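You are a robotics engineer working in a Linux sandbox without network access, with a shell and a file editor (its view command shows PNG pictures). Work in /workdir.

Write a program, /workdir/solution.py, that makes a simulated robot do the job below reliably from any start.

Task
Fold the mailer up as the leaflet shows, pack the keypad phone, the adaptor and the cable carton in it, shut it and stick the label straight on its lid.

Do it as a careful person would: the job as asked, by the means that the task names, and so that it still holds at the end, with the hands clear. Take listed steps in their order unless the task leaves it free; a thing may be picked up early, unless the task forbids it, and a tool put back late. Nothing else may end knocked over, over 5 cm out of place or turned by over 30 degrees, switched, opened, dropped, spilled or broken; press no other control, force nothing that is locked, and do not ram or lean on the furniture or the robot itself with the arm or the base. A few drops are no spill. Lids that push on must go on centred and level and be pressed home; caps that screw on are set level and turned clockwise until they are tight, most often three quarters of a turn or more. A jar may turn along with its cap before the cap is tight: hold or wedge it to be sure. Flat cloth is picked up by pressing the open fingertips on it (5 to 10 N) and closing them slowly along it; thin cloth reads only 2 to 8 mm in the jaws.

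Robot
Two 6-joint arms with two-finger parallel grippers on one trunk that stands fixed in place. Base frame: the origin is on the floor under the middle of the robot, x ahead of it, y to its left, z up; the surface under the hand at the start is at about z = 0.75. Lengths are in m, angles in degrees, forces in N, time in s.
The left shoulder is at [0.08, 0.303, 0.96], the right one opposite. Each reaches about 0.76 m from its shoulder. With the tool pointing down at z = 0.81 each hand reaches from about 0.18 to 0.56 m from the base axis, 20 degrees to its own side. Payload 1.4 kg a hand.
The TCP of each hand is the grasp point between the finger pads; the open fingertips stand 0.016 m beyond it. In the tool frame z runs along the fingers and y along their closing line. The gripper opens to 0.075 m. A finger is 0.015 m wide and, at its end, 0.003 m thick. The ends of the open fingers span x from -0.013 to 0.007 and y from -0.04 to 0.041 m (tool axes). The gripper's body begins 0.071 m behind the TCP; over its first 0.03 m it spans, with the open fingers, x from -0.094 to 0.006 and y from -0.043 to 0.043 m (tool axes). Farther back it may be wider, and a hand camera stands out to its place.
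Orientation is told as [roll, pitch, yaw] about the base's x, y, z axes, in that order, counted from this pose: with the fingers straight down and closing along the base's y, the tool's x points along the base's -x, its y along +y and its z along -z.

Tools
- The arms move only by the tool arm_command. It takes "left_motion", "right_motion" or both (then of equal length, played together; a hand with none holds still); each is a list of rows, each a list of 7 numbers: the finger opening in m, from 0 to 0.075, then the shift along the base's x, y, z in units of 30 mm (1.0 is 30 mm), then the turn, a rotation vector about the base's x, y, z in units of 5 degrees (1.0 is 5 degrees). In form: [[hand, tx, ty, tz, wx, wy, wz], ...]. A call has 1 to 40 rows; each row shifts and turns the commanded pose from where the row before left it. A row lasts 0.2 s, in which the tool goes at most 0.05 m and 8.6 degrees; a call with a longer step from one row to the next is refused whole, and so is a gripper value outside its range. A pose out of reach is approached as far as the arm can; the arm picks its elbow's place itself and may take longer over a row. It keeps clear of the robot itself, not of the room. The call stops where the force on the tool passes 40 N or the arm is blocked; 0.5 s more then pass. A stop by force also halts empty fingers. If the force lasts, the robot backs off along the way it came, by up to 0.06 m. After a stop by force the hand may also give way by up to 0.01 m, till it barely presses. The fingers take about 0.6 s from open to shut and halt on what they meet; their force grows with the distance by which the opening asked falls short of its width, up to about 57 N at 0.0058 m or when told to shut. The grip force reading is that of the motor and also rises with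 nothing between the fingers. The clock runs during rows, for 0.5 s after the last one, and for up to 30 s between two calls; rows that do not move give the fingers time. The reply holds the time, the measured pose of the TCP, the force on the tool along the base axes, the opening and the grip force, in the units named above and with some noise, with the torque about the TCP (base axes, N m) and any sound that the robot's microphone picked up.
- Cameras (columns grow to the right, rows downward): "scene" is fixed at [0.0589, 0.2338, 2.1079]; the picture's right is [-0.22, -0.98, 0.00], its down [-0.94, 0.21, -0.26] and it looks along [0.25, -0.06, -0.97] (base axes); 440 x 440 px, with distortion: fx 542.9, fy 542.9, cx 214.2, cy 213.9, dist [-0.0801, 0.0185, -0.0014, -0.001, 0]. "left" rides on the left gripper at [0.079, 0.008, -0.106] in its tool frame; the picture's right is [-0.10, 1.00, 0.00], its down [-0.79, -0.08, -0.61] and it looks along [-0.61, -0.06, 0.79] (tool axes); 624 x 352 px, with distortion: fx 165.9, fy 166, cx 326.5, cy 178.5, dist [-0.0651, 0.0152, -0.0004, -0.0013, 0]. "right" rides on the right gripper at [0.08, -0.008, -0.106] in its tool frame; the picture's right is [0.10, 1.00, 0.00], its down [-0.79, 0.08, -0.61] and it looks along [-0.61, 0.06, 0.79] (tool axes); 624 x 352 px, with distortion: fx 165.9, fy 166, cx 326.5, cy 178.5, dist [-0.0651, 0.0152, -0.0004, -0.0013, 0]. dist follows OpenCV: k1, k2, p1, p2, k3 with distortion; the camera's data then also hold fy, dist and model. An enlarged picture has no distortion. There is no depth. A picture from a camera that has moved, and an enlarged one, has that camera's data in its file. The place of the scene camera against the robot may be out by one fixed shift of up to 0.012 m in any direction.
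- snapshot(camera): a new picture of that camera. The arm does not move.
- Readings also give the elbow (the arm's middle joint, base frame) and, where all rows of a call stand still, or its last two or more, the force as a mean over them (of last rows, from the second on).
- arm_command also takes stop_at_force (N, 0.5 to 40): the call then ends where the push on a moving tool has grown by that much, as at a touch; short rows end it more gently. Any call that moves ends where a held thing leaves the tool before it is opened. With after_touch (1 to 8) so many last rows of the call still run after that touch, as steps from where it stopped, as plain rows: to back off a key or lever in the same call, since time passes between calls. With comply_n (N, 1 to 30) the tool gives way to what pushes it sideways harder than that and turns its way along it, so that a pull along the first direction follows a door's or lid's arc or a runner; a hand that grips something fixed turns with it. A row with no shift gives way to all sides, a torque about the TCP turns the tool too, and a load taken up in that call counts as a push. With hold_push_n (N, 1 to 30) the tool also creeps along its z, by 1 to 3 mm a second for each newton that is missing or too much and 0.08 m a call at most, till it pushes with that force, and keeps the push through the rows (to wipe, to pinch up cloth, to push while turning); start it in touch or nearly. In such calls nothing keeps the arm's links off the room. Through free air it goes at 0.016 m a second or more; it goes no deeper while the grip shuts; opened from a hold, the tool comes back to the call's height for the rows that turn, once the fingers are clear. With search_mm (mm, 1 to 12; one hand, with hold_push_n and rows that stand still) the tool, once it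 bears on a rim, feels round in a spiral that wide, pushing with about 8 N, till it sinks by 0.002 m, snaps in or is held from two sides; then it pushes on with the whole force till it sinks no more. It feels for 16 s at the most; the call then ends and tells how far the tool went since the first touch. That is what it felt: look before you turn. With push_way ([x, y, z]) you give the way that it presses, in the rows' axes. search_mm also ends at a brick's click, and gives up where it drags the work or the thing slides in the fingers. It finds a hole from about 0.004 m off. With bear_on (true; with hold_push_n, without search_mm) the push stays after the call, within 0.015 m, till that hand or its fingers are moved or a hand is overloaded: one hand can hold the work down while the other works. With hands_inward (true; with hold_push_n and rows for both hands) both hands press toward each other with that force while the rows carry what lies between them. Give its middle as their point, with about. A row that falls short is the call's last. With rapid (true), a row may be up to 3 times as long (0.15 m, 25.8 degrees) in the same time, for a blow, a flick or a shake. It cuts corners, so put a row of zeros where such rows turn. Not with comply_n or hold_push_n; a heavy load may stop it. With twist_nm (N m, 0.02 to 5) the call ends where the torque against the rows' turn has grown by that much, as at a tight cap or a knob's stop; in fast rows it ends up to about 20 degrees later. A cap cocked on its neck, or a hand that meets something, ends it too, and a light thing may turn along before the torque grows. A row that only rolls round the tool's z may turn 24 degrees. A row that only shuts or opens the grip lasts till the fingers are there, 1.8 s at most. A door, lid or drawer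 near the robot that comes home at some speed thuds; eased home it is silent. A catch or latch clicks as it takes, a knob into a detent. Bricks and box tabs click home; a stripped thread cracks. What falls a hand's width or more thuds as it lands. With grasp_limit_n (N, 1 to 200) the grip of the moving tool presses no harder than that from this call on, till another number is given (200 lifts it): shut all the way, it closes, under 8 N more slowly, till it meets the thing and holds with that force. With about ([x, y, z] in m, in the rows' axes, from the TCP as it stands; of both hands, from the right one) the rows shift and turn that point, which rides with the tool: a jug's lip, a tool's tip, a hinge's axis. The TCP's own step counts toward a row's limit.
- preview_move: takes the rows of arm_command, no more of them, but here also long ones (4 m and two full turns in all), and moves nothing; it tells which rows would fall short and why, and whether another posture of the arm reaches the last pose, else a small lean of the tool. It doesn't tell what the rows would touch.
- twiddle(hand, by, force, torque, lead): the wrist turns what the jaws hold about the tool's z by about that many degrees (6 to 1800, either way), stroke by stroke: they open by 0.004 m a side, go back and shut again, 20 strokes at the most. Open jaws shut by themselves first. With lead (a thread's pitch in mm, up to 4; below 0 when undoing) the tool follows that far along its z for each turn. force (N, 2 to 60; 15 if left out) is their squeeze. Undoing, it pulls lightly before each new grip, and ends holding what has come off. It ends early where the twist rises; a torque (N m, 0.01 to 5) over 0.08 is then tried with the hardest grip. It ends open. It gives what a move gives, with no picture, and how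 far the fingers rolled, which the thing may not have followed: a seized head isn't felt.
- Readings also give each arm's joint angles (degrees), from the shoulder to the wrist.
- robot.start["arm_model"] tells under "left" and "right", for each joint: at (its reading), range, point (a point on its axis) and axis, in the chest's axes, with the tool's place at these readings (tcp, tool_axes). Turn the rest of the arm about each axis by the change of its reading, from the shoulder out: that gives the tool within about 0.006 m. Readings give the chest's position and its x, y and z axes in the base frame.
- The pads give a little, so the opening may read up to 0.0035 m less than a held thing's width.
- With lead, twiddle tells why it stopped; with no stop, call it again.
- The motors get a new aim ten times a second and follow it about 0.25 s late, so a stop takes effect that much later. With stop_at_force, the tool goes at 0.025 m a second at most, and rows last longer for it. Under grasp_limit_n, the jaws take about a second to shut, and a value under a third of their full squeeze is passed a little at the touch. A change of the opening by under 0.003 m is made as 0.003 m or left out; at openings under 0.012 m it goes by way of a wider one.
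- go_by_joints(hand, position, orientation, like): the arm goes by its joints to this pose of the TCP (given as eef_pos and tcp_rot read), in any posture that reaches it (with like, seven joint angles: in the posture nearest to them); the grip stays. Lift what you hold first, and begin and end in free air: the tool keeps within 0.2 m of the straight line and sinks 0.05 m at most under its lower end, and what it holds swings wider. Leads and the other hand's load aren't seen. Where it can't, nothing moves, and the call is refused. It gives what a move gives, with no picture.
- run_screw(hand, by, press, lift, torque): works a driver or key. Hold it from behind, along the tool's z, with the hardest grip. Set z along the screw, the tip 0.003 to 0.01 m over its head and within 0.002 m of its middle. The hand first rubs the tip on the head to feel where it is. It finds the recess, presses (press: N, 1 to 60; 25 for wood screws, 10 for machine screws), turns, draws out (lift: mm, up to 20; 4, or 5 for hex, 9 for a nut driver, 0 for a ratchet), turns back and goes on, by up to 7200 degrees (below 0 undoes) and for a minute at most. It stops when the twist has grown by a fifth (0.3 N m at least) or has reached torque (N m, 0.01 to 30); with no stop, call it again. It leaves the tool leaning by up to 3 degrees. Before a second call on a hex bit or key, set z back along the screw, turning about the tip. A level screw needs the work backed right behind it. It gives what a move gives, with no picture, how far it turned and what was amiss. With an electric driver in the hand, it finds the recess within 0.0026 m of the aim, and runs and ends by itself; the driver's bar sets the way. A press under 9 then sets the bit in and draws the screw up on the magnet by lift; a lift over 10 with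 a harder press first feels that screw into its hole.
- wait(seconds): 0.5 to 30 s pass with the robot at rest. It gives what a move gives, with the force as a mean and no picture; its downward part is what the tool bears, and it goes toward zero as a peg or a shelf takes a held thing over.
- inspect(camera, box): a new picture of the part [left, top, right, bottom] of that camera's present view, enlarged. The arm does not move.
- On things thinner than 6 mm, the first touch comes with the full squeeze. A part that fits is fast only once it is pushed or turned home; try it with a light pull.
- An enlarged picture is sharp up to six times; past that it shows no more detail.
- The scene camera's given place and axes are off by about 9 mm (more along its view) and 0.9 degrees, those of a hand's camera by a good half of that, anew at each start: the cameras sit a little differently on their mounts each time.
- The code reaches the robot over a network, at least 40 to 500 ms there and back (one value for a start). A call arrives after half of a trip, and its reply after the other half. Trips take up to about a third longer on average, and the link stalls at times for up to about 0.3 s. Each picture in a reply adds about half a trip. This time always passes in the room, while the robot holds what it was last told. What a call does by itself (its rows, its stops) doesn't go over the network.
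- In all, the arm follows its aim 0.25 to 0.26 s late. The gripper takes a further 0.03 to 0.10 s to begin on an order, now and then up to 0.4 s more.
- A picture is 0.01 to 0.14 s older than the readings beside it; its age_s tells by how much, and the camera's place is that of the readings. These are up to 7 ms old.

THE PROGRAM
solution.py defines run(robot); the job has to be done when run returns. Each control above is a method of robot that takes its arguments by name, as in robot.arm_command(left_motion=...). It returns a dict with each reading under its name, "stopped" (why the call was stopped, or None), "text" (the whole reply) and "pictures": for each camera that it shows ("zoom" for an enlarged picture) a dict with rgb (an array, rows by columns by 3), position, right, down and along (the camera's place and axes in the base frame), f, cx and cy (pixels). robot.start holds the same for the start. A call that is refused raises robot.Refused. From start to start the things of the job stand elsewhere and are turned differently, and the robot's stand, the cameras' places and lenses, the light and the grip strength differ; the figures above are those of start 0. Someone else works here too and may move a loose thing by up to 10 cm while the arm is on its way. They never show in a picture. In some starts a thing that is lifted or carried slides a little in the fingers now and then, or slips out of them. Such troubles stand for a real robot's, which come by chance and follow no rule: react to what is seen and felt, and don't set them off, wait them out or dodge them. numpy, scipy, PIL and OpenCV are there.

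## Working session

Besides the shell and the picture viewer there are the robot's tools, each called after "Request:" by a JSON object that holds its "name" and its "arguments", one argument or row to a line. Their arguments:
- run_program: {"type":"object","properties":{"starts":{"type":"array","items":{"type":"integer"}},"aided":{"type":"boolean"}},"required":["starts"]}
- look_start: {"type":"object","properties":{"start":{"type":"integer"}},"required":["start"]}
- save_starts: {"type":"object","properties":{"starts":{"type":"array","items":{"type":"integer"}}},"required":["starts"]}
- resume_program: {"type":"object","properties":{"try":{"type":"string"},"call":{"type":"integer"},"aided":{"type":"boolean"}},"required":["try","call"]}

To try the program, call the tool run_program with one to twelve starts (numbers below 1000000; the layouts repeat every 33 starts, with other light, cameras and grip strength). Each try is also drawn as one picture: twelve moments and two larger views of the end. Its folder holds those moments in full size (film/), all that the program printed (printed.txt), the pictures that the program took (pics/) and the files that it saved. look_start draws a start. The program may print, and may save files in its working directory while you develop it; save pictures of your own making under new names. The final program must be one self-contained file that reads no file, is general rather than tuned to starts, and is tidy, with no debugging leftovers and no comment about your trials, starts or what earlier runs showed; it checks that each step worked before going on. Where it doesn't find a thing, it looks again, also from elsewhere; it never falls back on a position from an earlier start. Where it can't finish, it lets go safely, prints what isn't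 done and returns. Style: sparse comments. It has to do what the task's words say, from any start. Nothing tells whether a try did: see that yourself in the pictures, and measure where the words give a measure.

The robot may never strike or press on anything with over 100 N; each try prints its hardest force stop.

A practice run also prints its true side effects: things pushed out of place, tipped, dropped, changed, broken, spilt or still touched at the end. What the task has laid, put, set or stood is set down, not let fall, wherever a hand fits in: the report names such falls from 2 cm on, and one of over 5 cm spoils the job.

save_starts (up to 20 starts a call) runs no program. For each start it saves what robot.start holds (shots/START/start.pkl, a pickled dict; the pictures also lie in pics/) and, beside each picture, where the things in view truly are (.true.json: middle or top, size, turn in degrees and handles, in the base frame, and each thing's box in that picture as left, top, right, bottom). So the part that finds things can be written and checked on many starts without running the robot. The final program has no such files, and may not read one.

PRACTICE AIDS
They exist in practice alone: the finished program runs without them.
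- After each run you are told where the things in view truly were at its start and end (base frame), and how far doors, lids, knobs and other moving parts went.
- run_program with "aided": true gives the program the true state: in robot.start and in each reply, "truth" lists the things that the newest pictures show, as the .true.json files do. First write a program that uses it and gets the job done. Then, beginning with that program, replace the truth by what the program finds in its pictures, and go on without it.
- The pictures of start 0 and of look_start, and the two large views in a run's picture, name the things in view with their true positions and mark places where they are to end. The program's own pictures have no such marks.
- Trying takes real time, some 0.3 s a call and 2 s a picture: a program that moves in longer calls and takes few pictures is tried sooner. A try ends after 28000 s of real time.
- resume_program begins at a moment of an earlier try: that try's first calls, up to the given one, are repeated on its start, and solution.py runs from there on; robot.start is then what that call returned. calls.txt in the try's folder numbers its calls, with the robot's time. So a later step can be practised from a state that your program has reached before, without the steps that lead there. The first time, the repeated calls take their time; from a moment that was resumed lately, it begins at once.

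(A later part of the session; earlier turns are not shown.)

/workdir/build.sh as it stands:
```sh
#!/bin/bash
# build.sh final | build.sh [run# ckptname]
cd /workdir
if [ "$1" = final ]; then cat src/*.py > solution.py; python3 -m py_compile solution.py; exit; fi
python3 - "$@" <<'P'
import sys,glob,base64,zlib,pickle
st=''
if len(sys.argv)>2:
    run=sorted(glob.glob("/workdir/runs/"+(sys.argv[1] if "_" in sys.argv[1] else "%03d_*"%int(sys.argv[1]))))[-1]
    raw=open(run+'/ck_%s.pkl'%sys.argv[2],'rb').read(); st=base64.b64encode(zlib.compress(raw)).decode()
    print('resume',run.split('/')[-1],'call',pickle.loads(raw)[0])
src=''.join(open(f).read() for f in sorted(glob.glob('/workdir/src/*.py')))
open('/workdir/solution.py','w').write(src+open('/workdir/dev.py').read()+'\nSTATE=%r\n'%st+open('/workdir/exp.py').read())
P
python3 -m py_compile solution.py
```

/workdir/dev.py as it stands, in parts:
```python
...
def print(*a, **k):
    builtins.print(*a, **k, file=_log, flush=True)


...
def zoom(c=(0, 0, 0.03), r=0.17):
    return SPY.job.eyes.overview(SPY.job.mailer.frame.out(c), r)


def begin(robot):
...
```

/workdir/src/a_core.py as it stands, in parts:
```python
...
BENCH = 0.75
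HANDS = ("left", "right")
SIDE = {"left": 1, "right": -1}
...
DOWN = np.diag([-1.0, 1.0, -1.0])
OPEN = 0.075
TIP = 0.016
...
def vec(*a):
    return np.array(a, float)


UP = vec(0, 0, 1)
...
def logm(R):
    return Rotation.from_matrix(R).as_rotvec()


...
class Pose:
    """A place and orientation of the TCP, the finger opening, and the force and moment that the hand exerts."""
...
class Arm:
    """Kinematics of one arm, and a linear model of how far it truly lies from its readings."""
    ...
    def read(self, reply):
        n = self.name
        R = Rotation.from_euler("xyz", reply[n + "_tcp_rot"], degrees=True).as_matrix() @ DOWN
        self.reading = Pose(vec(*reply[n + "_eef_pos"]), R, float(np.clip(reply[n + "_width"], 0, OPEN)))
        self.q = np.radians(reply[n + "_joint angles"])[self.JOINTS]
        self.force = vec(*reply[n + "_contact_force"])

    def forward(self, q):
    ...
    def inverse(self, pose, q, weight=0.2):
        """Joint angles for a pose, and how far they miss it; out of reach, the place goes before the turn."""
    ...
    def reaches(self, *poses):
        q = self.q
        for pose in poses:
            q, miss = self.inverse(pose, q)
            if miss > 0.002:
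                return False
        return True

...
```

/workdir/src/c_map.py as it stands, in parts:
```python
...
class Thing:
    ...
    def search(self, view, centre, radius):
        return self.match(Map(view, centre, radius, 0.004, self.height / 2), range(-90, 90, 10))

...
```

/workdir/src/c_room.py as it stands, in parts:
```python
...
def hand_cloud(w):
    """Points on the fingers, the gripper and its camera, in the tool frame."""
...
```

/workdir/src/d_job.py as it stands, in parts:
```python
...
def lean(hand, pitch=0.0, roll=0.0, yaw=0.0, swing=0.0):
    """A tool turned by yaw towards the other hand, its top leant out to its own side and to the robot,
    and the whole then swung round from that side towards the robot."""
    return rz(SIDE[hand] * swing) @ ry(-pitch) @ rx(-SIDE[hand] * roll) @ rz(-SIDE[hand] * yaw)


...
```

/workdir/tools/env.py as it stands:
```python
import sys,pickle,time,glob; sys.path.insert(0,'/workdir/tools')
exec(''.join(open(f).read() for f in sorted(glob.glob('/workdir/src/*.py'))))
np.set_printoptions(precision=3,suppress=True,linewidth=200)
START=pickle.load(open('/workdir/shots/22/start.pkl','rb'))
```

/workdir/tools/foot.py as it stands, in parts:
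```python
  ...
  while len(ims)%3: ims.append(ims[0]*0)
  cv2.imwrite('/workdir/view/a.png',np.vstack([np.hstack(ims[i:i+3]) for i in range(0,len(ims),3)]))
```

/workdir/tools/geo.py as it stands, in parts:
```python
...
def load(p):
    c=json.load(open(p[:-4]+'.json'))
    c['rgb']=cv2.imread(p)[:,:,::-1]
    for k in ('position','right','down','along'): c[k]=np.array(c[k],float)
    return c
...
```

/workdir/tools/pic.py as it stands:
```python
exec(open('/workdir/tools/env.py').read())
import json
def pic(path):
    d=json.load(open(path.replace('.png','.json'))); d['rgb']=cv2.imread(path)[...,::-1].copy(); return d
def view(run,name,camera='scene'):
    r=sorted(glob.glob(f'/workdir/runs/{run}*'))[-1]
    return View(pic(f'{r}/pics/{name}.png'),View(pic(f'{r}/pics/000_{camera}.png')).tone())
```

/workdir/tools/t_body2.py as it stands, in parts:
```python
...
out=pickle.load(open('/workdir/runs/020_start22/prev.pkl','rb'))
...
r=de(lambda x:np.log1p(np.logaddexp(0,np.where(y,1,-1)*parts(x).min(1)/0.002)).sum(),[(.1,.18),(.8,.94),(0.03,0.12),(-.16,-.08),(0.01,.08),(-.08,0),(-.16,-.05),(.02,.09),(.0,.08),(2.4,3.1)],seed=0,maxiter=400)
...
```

```bash
cd /workdir; ls runs/085_start131/pics/*zoom.png | tr '\n' ' ' | sed 's/runs\/085_start131\/pics\///g'; cat > /tmp/t.py <<'E'
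exec(open('/workdir/tools/pic.py').read())
import sys
ims=[]
fs=sorted(glob.glob('/workdir/runs/085_start131/pics/*zoom.png'))
for f in [fs[i] for i in map(int,sys.argv[1:])]:
    v=view('085_start131',f.split('/')[-1][:-4])
    c=np.interp(v.hue[...,0]-0.4*v.hue[...,1],(-0.45,-0.35,-0.27,-0.2),(-1,1,1,0))
    a=cv2.resize(v.rgb[...,::-1],(400,400)); b=cv2.resize(np.uint8(127+127*c),(400,400))
    cv2.putText(a,f[-12:-4],(4,14),0,.5,(0,255,255),1)
    ims.append(np.vstack([a,np.dstack([b]*3)]))
cv2.imwrite('/workdir/view/a.png',np.hstack(ims))
E
python3 /tmp/t.py -16 -14 -10 -9 -8
```

```text
002_zoom.png 003_zoom.png 020_zoom.png 021_zoom.png 022_zoom.png 023_zoom.png 024_zoom.png 026_zoom.png 037_zoom.png 048_zoom.png 049_zoom.png 055_zoom.png 064_zoom.png 070_zoom.png 081_zoom.png 089_zoom.png 095_zoom.png 101_zoom.png 112_zoom.png 178_zoom.png 186_zoom.png 215_zoom.png 225_zoom.png 227_zoom.png 229_zoom.png 231_zoom.png 304_zoom.png 336_zoom.png 342_zoom.png 343_zoom.png 349_zoom.png 355_zoom.png 362_zoom.png 368_zoom.png 374_zoom.png 380_zoom.png 
```

View /workdir/view/a.png

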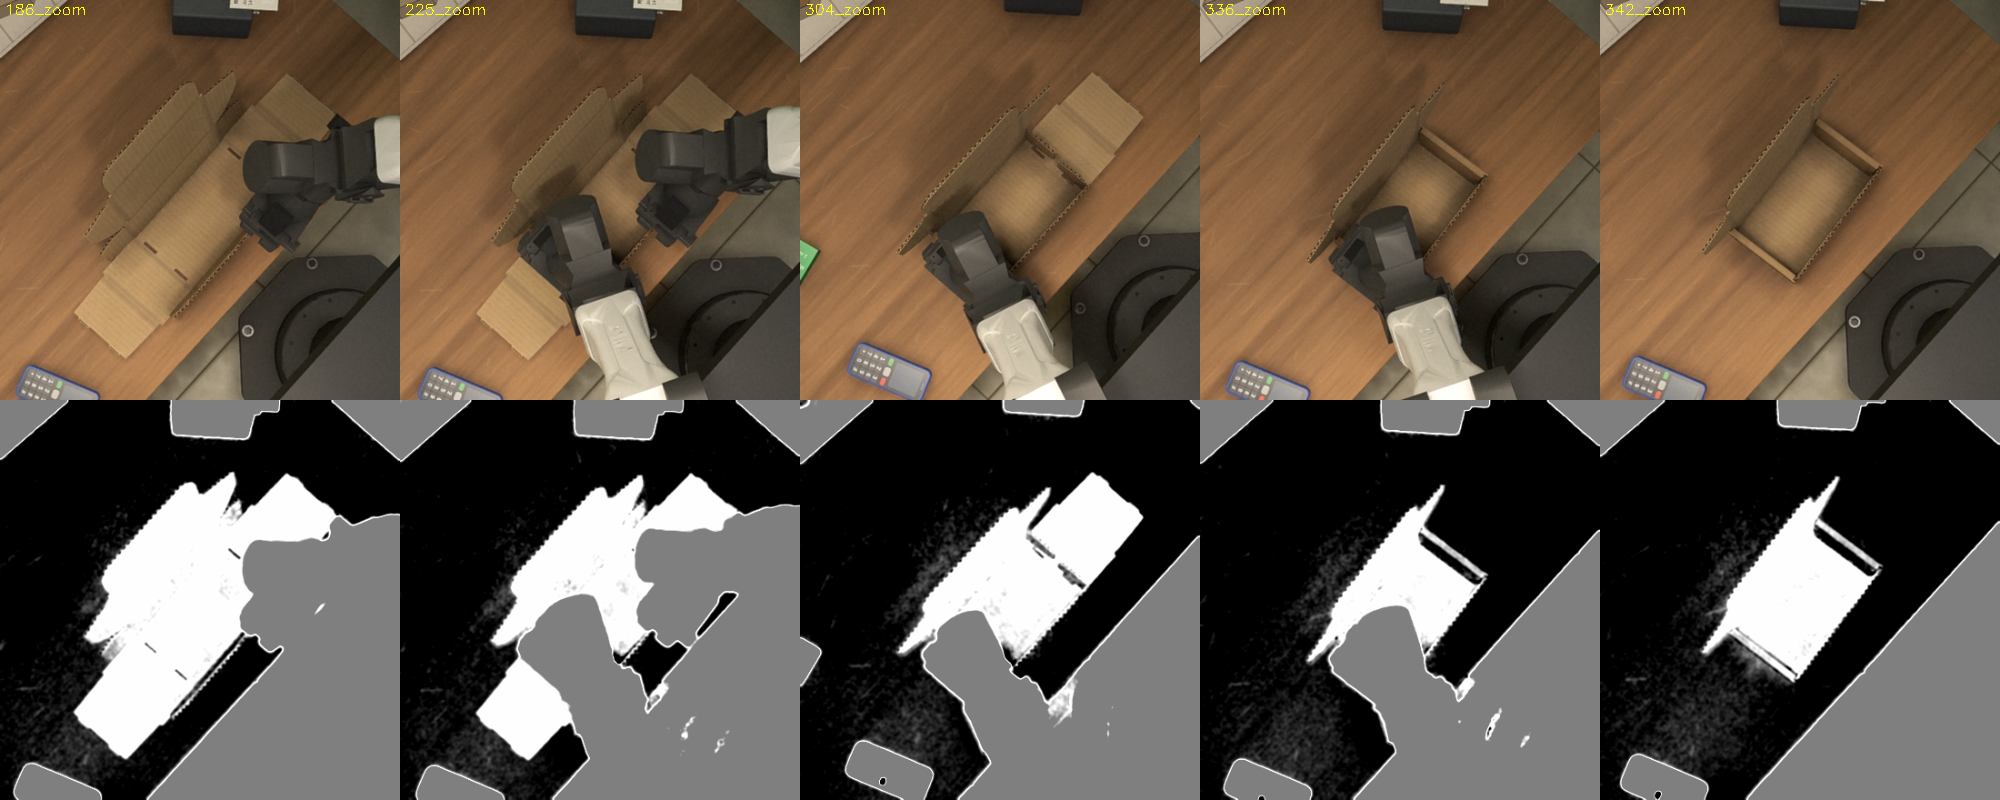

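```bash
cd /workdir; cat tools/t_body2.py | head -40; cat tools/env.py; cat > exp.py <<'E'
import re
def run(robot):
    j=begin(robot); rng=np.random.default_rng(0); out=[]
    for k in range(420):
        h=HANDS[k%2]; a=j.arm[h]
        turn=lean(h,rng.uniform(-10,55),rng.uniform(-15,50),rng.choice([0,90,90,-55,-90,45,rng.uniform(-100,110)]))
        R=turn@DOWN
        tip=vec(.40,SIDE[h]*rng.uniform(-.06,.42),BENCH+rng.choice([.003,.003,.02,.04,.07]))
        p=tip-TIP*R[:,2]
        if not a.reaches(Pose(p,R,.03)): continue
        w=rng.choice([0,.03,.07])
        rows=[[w,*((p+.1*UP-a.reading.p)/.03),*(np.degrees(logm(R@a.reading.R.T))/5)],[w,0,0,-.1/.03,0,0,0],[w,-.26/.03,0,0,0,0,0]]
        try: r=robot.preview_move(**{h+'_motion':[[float(x) for x in q] for q in rows]})
        except robot.Refused as e: print('refused',e); continue
        out.append((h,p,R,w,r['text']))
        if k<6: print(r['text'])
    pickle.dump(out,open('body.pkl','wb'))
E
./build.sh
```

```text
exec(open('/workdir/tools/env.py').read())
out=pickle.load(open('/workdir/runs/020_start22/prev.pkl','rb'))
a=Arm('right',START)
y=np.array(['short' in t for *_,t in out]); p=np.array([o[0] for o in out]); R=np.array([o[1] for o in out]); Q=np.array([o[2] for o in out])
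W=np.array([a.forward(q)[3][3:5] for q in Q])
def parts(x):
    C=np.stack([p+R@vec(x[2],0,x[3]),p+R@vec(x[5],0,x[6]),W[:,1]],1); r=vec(x[4],x[7],x[8])
    e=C[...,[0,2]]-x[:2]; d=np.linalg.norm(np.maximum(e,0),axis=-1)+np.minimum(e.max(-1),0)-r
    return np.c_[d,(x[9]-Q[:,2])*0.2]
from scipy.optimize import differential_evolution as de
r=de(lambda x:np.log1p(np.logaddexp(0,np.where(y,1,-1)*parts(x).min(1)/0.002)).sum(),[(.1,.18),(.8,.94),(0.03,0.12),(-.16,-.08),(0.01,.08),(-.08,0),(-.16,-.05),(.02,.09),(.0,.08),(2.4,3.1)],seed=0,maxiter=400)
d=parts(r.x); w=(d.min(1)<0)!=y
print(r.x,r.fun,w.sum(),np.bincount(d.argmin(1)[y]))
for i in np.nonzero(w)[0]: print(y[i],d[i]*1000,np.degrees(Q[i]).round())
import sys,pickle,time,glob; sys.path.insert(0,'/workdir/tools')
exec(''.join(open(f).read() for f in sorted(glob.glob('/workdir/src/*.py'))))
np.set_printoptions(precision=3,suppress=True,linewidth=200)
START=pickle.load(open('/workdir/shots/22/start.pkl','rb'))
```

Request:
{"name": "run_program", "arguments": {
  "starts": [22],
  "aided": true
}}

```text
start 22: the program ran to its end; ended at 121 s after 393 calls; force stops 0; side effects: none; picture: runs/086_start22/film.png
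truly, at the start (base frame, m): mailer middle [0.383, -0.005, 0.751], turned -96.0 degrees; keypad phone middle [0.407, 0.303, 0.758], turned 165.0 degrees; mailer inside top [0.387, -0.005, 0.753], turned -96.0 degrees; adaptor middle [0.557, 0.204, 0.761], turned -84.0 degrees; cable carton middle [0.68, 0.129, 0.759], turned 166.0 degrees; label middle [0.544, -0.313, 0.825], turned -106.0 degrees; mailer right front ear middle [0.287, -0.111, 0.751], turned to -0.0 degrees (shut 90.0, open 0.0); mailer right outer wall middle [0.369, -0.132, 0.751], turned to -0.0 degrees (shut 90.0, open 0.0); mailer right wall top middle [0.365, -0.166, 0.751], turned to 0.0 degrees (shut 90.0, open 0.0); mailer front wall middle [0.299, 0.005, 0.751], turned to -0.0 degrees (shut 90.0, open 0.0); mailer right inner wall middle [0.361, -0.2, 0.751], turned to 0.0 degrees (shut 90.0, open 0.0); mailer right back ear middle [0.454, -0.13, 0.751], turned to 0.0 degrees (shut 90.0, open 0.0); mailer back wall middle [0.468, -0.014, 0.751], turned to -0.0 degrees (shut 90.0, open 0.0); mailer left front ear middle [0.313, 0.12, 0.751], turned to -0.0 degrees (shut 90.0, open 0.0); mailer left wall top middle [0.401, 0.157, 0.751], turned to 0.0 degrees (shut 90.0, open 0.0); mailer left inner wall middle [0.405, 0.191, 0.751], turned to 0.0 degrees (shut 90.0, open 0.0)
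truly, at the end (base frame, m): mailer middle [0.383, -0.005, 0.751], turned -96.0 degrees; keypad phone middle [0.407, 0.303, 0.758], turned 165.0 degrees; mailer inside top [0.387, -0.005, 0.753], turned -96.0 degrees; adaptor middle [0.557, 0.204, 0.761], turned -84.0 degrees; cable carton middle [0.68, 0.129, 0.759], turned 166.0 degrees; label middle [0.544, -0.313, 0.825], turned -106.0 degrees; mailer right front ear middle [0.287, -0.111, 0.751], turned to -0.0 degrees (shut 90.0, open 0.0); mailer right outer wall middle [0.369, -0.132, 0.751], turned to -0.0 degrees (shut 90.0, open 0.0); mailer right wall top middle [0.365, -0.166, 0.751], turned to 0.0 degrees (shut 90.0, open 0.0); mailer front wall middle [0.299, 0.005, 0.751], turned to -0.0 degrees (shut 90.0, open 0.0); mailer right inner wall middle [0.361, -0.2, 0.751], turned to 0.0 degrees (shut 90.0, open 0.0); mailer right back ear middle [0.454, -0.13, 0.751], turned to 0.0 degrees (shut 90.0, open 0.0); mailer back wall middle [0.468, -0.014, 0.751], turned to -0.0 degrees (shut 90.0, open 0.0); mailer left front ear middle [0.313, 0.12, 0.751], turned to -0.0 degrees (shut 90.0, open 0.0); mailer left wall top middle [0.401, 0.157, 0.751], turned to 0.0 degrees (shut 90.0, open 0.0); mailer left inner wall middle [0.405, 0.191, 0.751], turned to 0.0 degrees (shut 90.0, open 0.0)
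truly, parts that move: mailer right front ear turns from 90 (shut) to 0 (open) degrees: -0 at the start, -0 to -0 on the way, -0 at the end; mailer right outer wall turns from 90 (shut) to 0 (open) degrees: -0 at the start, -0 to -0 on the way, -0 at the end; mailer right wall top turns from 90 (shut) to 0 (open) degrees: 0 at the start, 0 to 0 on the way, 0 at the end; mailer front wall turns from 90 (shut) to 0 (open) degrees: -0 at the start, -0 to -0 on the way, -0 at the end; mailer right inner wall turns from 90 (shut) to 0 (open) degrees: 0 at the start, 0 to 0 on the way, 0 at the end; mailer right back ear turns from 90 (shut) to 0 (open) degrees: 0 at the start, 0 to 0 on the way, 0 at the end; mailer back wall turns from 90 (shut) to 0 (open) degrees: -0 at the start, -0 to -0 on the way, -0 at the end; mailer left front ear turns from 90 (shut) to 0 (open) degrees: -0 at the start, -0 to -0 on the way, -0 at the end
```

```bash
cd /workdir; cat $(ls -d runs/* | tail -1)/log.txt | cut -c1-500 | head -30
```

```text
left hand would fall short: row 3 (row 3: the arm would meet the robot's body; short by 0.183 m and 0.0 degrees; no clear posture reaches the last pose from here)
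right hand would fall short: row 3 (row 3: the arm would meet the robot's body; short by 0.092 m and 0.0 degrees; no clear posture reaches the last pose from here)
left hand would fall short: row 3 (row 3: the arm would meet the robot's body; short by 0.082 m and 0.0 degrees; no clear posture reaches the last pose from here)
right hand would fall short: row 3 (row 3: the arm would meet the robot's body; short by 0.174 m and 0.0 degrees; no clear posture reaches the last pose from here)
left hand would fall short: row 3 (row 3: the arm would meet the robot's body; short by 0.112 m and 0.0 degrees; no clear posture reaches the last pose from here)
right hand would fall short: row 3 (row 3: the arm would meet the robot's body; short by 0.137 m and 0.0 degrees; no clear posture reaches the last pose from here)
```

```bash
cd /workdir; cat > tools/t_body3.py <<'E'
exec(open('/workdir/tools/env.py').read())
import re
out=pickle.load(open('/workdir/runs/086_start22/body.pkl','rb'))
D=[]
from collections import Counter
print(Counter(re.sub(r'[\d.]+','',t)[:130] for *_,t in out).most_common(8))
for h,p,R,w,t in out:
    m=re.search(r"short: row 3 \(row 3: the arm would meet the robot's body; short by ([\d.]+) m and ([\d.]+)",t)
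    if m:
        q=p-vec(.26-float(m[1]),0,0); a=Arm(h,START); qq,miss=a.inverse(Pose(q,R,0),a.q)
        D.append((SIDE[h],q,R,w,qq))
S,p,R,w,Q=map(np.array,zip(*D)); print(len(S))
pickle.dump((S,p,R,w,Q),open('/tmp/body.pkl','wb'))
import matplotlib
E
python3 tools/t_body3.py 2>&1 | tail -5; cat > /tmp/t.py <<'E'
exec(open('/workdir/tools/env.py').read())
S,p,R,w,Q=pickle.load(open('/tmp/body.pkl','rb'))
C=p+R@vec(.096,0,-.12); B=p+R@vec(-.02,0,-.06)
m=np.minimum(C[:,0]-.17,B[:,0]-.215)
im=np.full((600,1000,3),255,np.uint8)
for i in range(len(S)):
    cv2.circle(im,(int(500+p[i,1]*1100),int(300-m[i]*3000)),3,(255,0,0) if C[i,0]-.17<B[i,0]-.215 else (0,0,255),-1)
cv2.line(im,(0,300),(1000,300),0); cv2.line(im,(500,0),(500,600),0)
for k in range(-9,10): cv2.putText(im,str(k*10),(0,300-30*k),0,.4,0)
cv2.imwrite('/workdir/view/a.png',im)
E
python3 /tmp/t.py
```

```text
288
Traceback (most recent call last):
  File "/workdir/tools/t_body3.py", line 14, in <module>
    import matplotlib
ModuleNotFoundError: No module named 'matplotlib'
```

View /workdir/view/a.png

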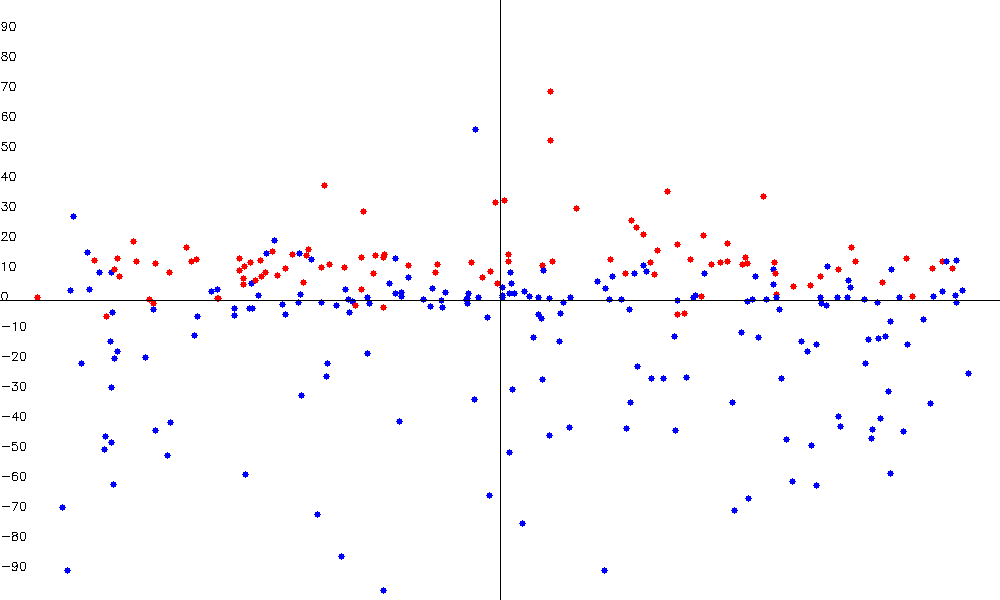

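```bash
cd /workdir; cat > /tmp/t.py <<'E'
exec(open('/workdir/tools/env.py').read())
S,p,R,w,Q=pickle.load(open('/tmp/body.pkl','rb'))
a={s:Arm(h,START) for h,s in SIDE.items()}
W=np.array([a[s].forward(q)[3] for s,q in zip(S,Q)])
print('tool-frame wrist pts',[(R[0].T@(W[0,k]-p[0])) for k in (3,4,5)])
def dist(C,X,Z):
    e=C[...,[0,2]]-(X,Z); return np.linalg.norm(np.maximum(e,0),axis=-1)+np.minimum(e.max(-1),0)
def parts(x):
    out=[]
    for k in range(K):
        cx,cy,cz,r=x[2+4*k:6+4*k]
        out.append(np.minimum(*[dist(p+R@vec(cx,s*cy,cz),*x[:2])-r for s in (1,-1)]))
    out.append(dist(W[:,3],*x[:2])-x[-2]); out.append(dist(W[:,4],*x[:2])-x[-1])
    return np.array(out).T
K=6
rng=np.random.default_rng(0); best=None
x0=np.r_[.14,.87, .096,.01,-.12,.03, -.02,.02,-.06,.05, -.08,.03,-.07,.03, 0,.03,-.03,.03, -.045,0,-.13,.05, -.04,.0,-.19,.05, .05,.05]
for i in range(25):
    r=least_squares(lambda x:np.r_[parts(x).min(1),.01*(x-x0)],x0+rng.normal(size=len(x0))*.012*(i>0),loss='soft_l1',f_scale=.002)
    if best is None or r.cost<best.cost: best=r
x=best.x; print(x[:2]); print(x[2:-2].reshape(-1,4),x[-2:]); d=parts(x); print(np.bincount(d.argmin(1))); print(np.percentile(d.min(1)*1000,[0,2,10,25,50,75,90,98,100]))
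i=np.argsort(-abs(d.min(1)))[:14]
for k in i: print(S[k],p[k],round(d[k].min()*1000),np.degrees(Q[k]).round(),w[k])
E
python3 /tmp/t.py
```

```text
tool-frame wrist pts [array([-0.046, -0.01 , -0.24 ]), array([-0.083,  0.006, -0.166]), array([-0.044, -0.   , -0.131])]
[0.148 0.861]
[[ 0.094  0.002 -0.124  0.022]
 [ 0.002  0.053 -0.06   0.025]
 [-0.091  0.045 -0.062  0.033]
 [ 0.001  0.041 -0.022  0.024]
 [-0.041  0.    -0.136  0.032]
 [-0.024 -0.    -0.185  0.038]] [0.054 0.032]
[109 104  45  15   5   8   2]
[-75.914 -28.646  -4.383  -1.481  -0.111   1.601   5.73   11.634  30.5  ]
-1 [ 0.223 -0.394  0.781] -76 [-59.  13. 152.  22.  44. -70.] 0.03
-1 [ 0.225 -0.397  0.765] -70 [-54.  22. 143.  29.  49. -82.] 0.07
-1 [ 0.233 -0.351  0.777] -63 [-56.  33. 140.  43.  34. -98.] 0.0
1 [0.256 0.391 0.766] -37 [-34.   2. 173. -22.  64. -75.] 0.07
-1 [ 0.26  -0.023  0.777] -35 [ 45.  37. 163. -83.  79.  30.] 0.07
1 [0.291 0.012 0.762] -32 [ 64.  31. 146. -41. 128.  41.] 0.03
1 [0.246 0.338 0.835] 31 [-25. -14. 153.  26.  75.   4.] 0.03
-1 [ 0.295 -0.157  0.762] -27 [ 55.  24. 155. -24. 141.  49.] 0.03
1 [0.244 0.426 0.765] -27 [ -55.   18.  148.   22.   48. -111.] 0.07
-1 [ 0.222 -0.381  0.764] -22 [ -46.   30.  133.   48.   55. -105.] 0.0
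1 [0.219 0.213 0.805] 20 [ 16. -10. 158.  17.  81.  16.] 0.0
-1 [ 0.306 -0.12   0.763] -20 [ 51.  22. 157. -37. 126.  38.] 0.07
-1 [ 0.271 -0.375  0.768] 14 [-23.   5. 159.  -5.  93.  33.] 0.03
-1 [0.211 0.009 0.765] -13 [ 49.  35. 157. -53.  74. 104.] 0.0
```

```bash
cd /workdir; cat > /tmp/t.py <<'E'
exec(open('/workdir/tools/env.py').read())
S,p,R,w,Q=pickle.load(open('/tmp/body.pkl','rb'))
def dist(C,X,Z):
    e=C[...,[0,2]]-(X,Z); return np.linalg.norm(np.maximum(e,0),axis=-1)+np.minimum(e.max(-1),0)
def rep(d): print(np.percentile(d*1000,[0,2,10,25,50,75,90,95,98,100]))
H=hand_cloud(OPEN); C=p[:,None]+np.einsum('nij,kj->nki',R,H)
r=least_squares(lambda x:dist(C,*x[:2]).min(1)-x[2],[.148,.86,.025],loss='soft_l1',f_scale=.002); print(r.x); rep(r.fun)
H=np.array([(.094,0,-.124)]+[(x,s*y,z) for x,y,z in ((.004,.055,-.06),(-.098,.052,-.06),(.002,.042,-.022),(-.05,.012,-.142),(-.025,.015,-.195)) for s in (1,-1)])
C=p[:,None]+np.einsum('nij,kj->nki',R,H)
r=least_squares(lambda x:dist(C,*x[:2]).min(1)-x[2],[.148,.86,.025],loss='soft_l1',f_scale=.002); print(r.x); rep(r.fun)
E
python3 /tmp/t.py; cat tools/chk.py | head -50
```

```text
[ 0.218  0.892 -0.048]
[-74.226 -44.987 -17.997  -7.633   0.199   4.706   8.495  11.605  16.78   33.76 ]
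[0.154 0.864 0.017]
[-73.867 -30.018  -4.947  -1.8    -0.11    2.395   6.104   9.35   13.715  53.489]
exec(open('/workdir/tools/env.py').read())
ARMS={h:Arm(h,START) for h in HANDS}
for a in ARMS.values(): a.errors=a.errors*0
def hand_points(w):
    P=[];tag=[]
    zs=np.array([.016,-.009,-.023,-.034,-.04,-.05,-.06]);xl=[-.005,-.028,-.042,-.055,-.062,-.085,-.085];th=[.003,.009,.013,.017,.02,.026,.028]
    for s in (1,-1):
        for z in np.arange(.016,-.061,-.004):
            x0=np.interp(-z,-zs,xl);t=np.interp(-z,-zs,th)
            for x in np.linspace(x0,.006,max(3,int((.006-x0)/.005))):
                for y in (0,t): P.append((x,s*(w/2+y),z));tag.append('tip' if z>.009 else 'fin')
    for z in (-.06,-.072,-.083):
        for x in np.linspace(-.094,.006,11):
            for y in np.linspace(-.045,.045,10): P.append((x,y,z));tag.append('body')
    for z in np.arange(-.09,-.2,-.015):
        for a in range(0,360,30): P.append((-.044+.03*cos(a),.03*sin(a),z));tag.append('motor')
    for x in np.linspace(0,.1,8):
        for y in (-.02,0,.02):
            for z in (-.098,-.135): P.append((x,y,z));tag.append('cam')
    return np.array(P),np.array(tag)
def world(pose):
    P,t=hand_points(pose.w);return P@pose.R.T+pose.p,t
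def clearance(pose,mailer,limit=.012):
    P,t=world(pose);out={}
    def note(name,d):
        for grp in ('tip','fin','rest'):
            m=(t==grp) if grp!='rest' else ~np.isin(t,('tip','fin'))
            i=np.flatnonzero(m)[d[m].argmin()]
            if d[i]<limit: out[name+':'+t[i]]=int(round(d[i]*1000))
    note('bench',P[:,2]-BENCH)
    if mailer is not None:
        Q=mailer.frame.into(P); outside=(Q[:,1]>np.where(abs(Q[:,0])<.06,.235,.15))|(Q[:,0]>.28)
        note('THINGS',np.where(outside,Q[:,2]-.024,1.))
    if mailer is not None:
      for name,(R,tt) in mailer.placements().items():
        Q=(P-tt)@R;poly=(Mailer.outline(name)[:,:2]*1000).astype(np.float32);dz=abs(Q[:,2]-.0015)-.0015
        d=np.full(len(P),1.)
        for i in np.flatnonzero(dz<limit):
            e=max(0,-cv2.pointPolygonTest(poly,(float(Q[i,0]*1000),float(Q[i,1]*1000)),True))/1000
            d[i]=np.hypot(e,max(dz[i],0)) if e else dz[i]
        note(''.join(x[0] for x in name.split()[:-1])+name.split()[-1],d)
    return out
def ik(hand,pose,q=None):
    a=ARMS[hand];q=a.q if q is None else q
    for _ in range(4):
        q,miss=a.inverse(pose,q)
        if miss<.001:break
    return q,miss
def deck(pose):
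    return min(pose.point(.096,0,-.12)[0]-.17,pose.point(-.02,0,-.06)[0]-.215)
```

```bash
cd /workdir; cat tools/dry.py; ls tools; ls -t /tmp/*.py | head
```

```text
exec(open('/workdir/tools/opt.py').read())
class _S: parts={"mailer back wall":{"now":0}}
SPY=_S()
LOG=[]; TAG=['']
def fake_move(self, step=0.02, turn=6.0, rest=0, options=None, **paths):
    for h,p in paths.items():
        p=list(p) if isinstance(p,(list,tuple)) else [p]
        a=self.arm[h]
        for pose in p:
            n=max(1,int(np.linalg.norm(pose.p-a.aim.p)/.05))
            for i in range(n-1): a.q,_=a.inverse(a.aim.towards(pose,(i+1)/n),a.q)
            for _ in range(2):
                q,miss=a.inverse(pose,a.q); a.q=q
                if miss<.001: break
            a.aim=pose; a.reading=pose
            LOG.append((TAG[0],h,pose,q,miss))
    self.reply=dict(self.reply,left_grasp_force=20,right_grasp_force=20,stopped=None)
    return True
def fake_follow(self,hand,poses,*a,**k): return fake_move(self,**{hand:poses})
Rig.move=fake_move; Rig.follow=fake_follow
def mk(x,y,yaw,folds):
    j=job(x,y,yaw); j.mailer.folds|=folds
    for a in j.arm.values(): a.errors=a.errors*0
    j.park(*HANDS); del LOG[:]; return j
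UPF={'front':86,'back':84}
def hold_ears(j,h): j.take_ears(h)
STEPS={
 'pry':({},lambda j:j.pry_front()),
 'crack':({},lambda j:(j.crack_back(),j.raise_back())),
 'lears':({'front':50,'back':82},lambda j:(j.take_front('right'),j.fold_ear('left','back',True),j.fold_ear('left','front'),j.stand_back(),j.clamp_ears('left'),j.release('right'))),
 'rears':(UPF,lambda j:(j.take_ears('left'),j.fold_ear('right','back'),j.fold_ear('right','front'),j.take_ears('right'))),
 'lroll':(UPF,lambda j:(j.take_ears('right'),j.raise_side('left'),j.roll_side('left'))),
 'rroll':(UPF,lambda j:(j.take_ears('left'),j.raise_side('right'),j.roll_side('right'),j.release('right'),j.release('left'))),
 'shut':(TRAY,lambda j:(j.hold_front('left'),j.fold_tuck(),j.fold_wing('right'),j.park('right'),j.release('left',.026),j.park('left'),j.hold_front('right'),j.fold_wing('left'),j.park('left'),j.release('right',.026),j.park('right'),j.shut_lid(),j.press_lid())),
}
def rate(name,x,y,yaw):
    folds,f=STEPS[name]; j=mk(x,y,yaw,folds); f(j)
    L=[l for l in LOG if l[2].p[2]<.955 or abs(l[2].p[1])<.46]
    miss=max(l[4] for l in L); dk=min(deck(l[2]) for l in L if l[2].p[2]<.9)
    marg=min(np.degrees(min((l[3]-j.arm[l[1]].limits[:,0]).min(),(j.arm[l[1]].limits[:,1]-l[3]).min())) for l in L)
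    return miss*1000,dk*1000,marg
if sys.argv[0]=='dry.py':
    for name in sys.argv[1:]:
        print('=====',name,'(miss/deck/jointmargin)',flush=True)
        for yaw in (-20,-10,0,10,20,30):
            print('yaw',yaw,' y:',*['%9d'%y for y in (-90,-60,-30,0,30,60,90,120)])
            for x in (.34,.36,.38,.40,.42,.44,.46):
                out=[]
                for y in (-.09,-.06,-.03,0,.03,.06,.09,.12):
                    m,d,g=rate(name,x,y,yaw); out.append('%9s'%(('M%.0f'%m if m>1.5 else '')+('D%.0f'%d if d<0 else '') or 'ok%.0f'%g))
                print('   x=%.2f '%x,*out,flush=True)
calib.py
calib2.py
chk.py
data.py
dry.py
drysum.py
env.py
foot.py
geo.py
layouts.py
mont.py
montage.py
opt.py
pic.py
t_blank.py
t_body.py
t_body2.py
t_body3.py
t_fric.py
t_pack.py
t_room.py
t_stiff.py
t_things.py
tips.py
/tmp/t.py
/tmp/p2.py
/tmp/p1.py
/tmp/l4.py
/tmp/l3.py
/tmp/l2.py
/tmp/l1.py
```

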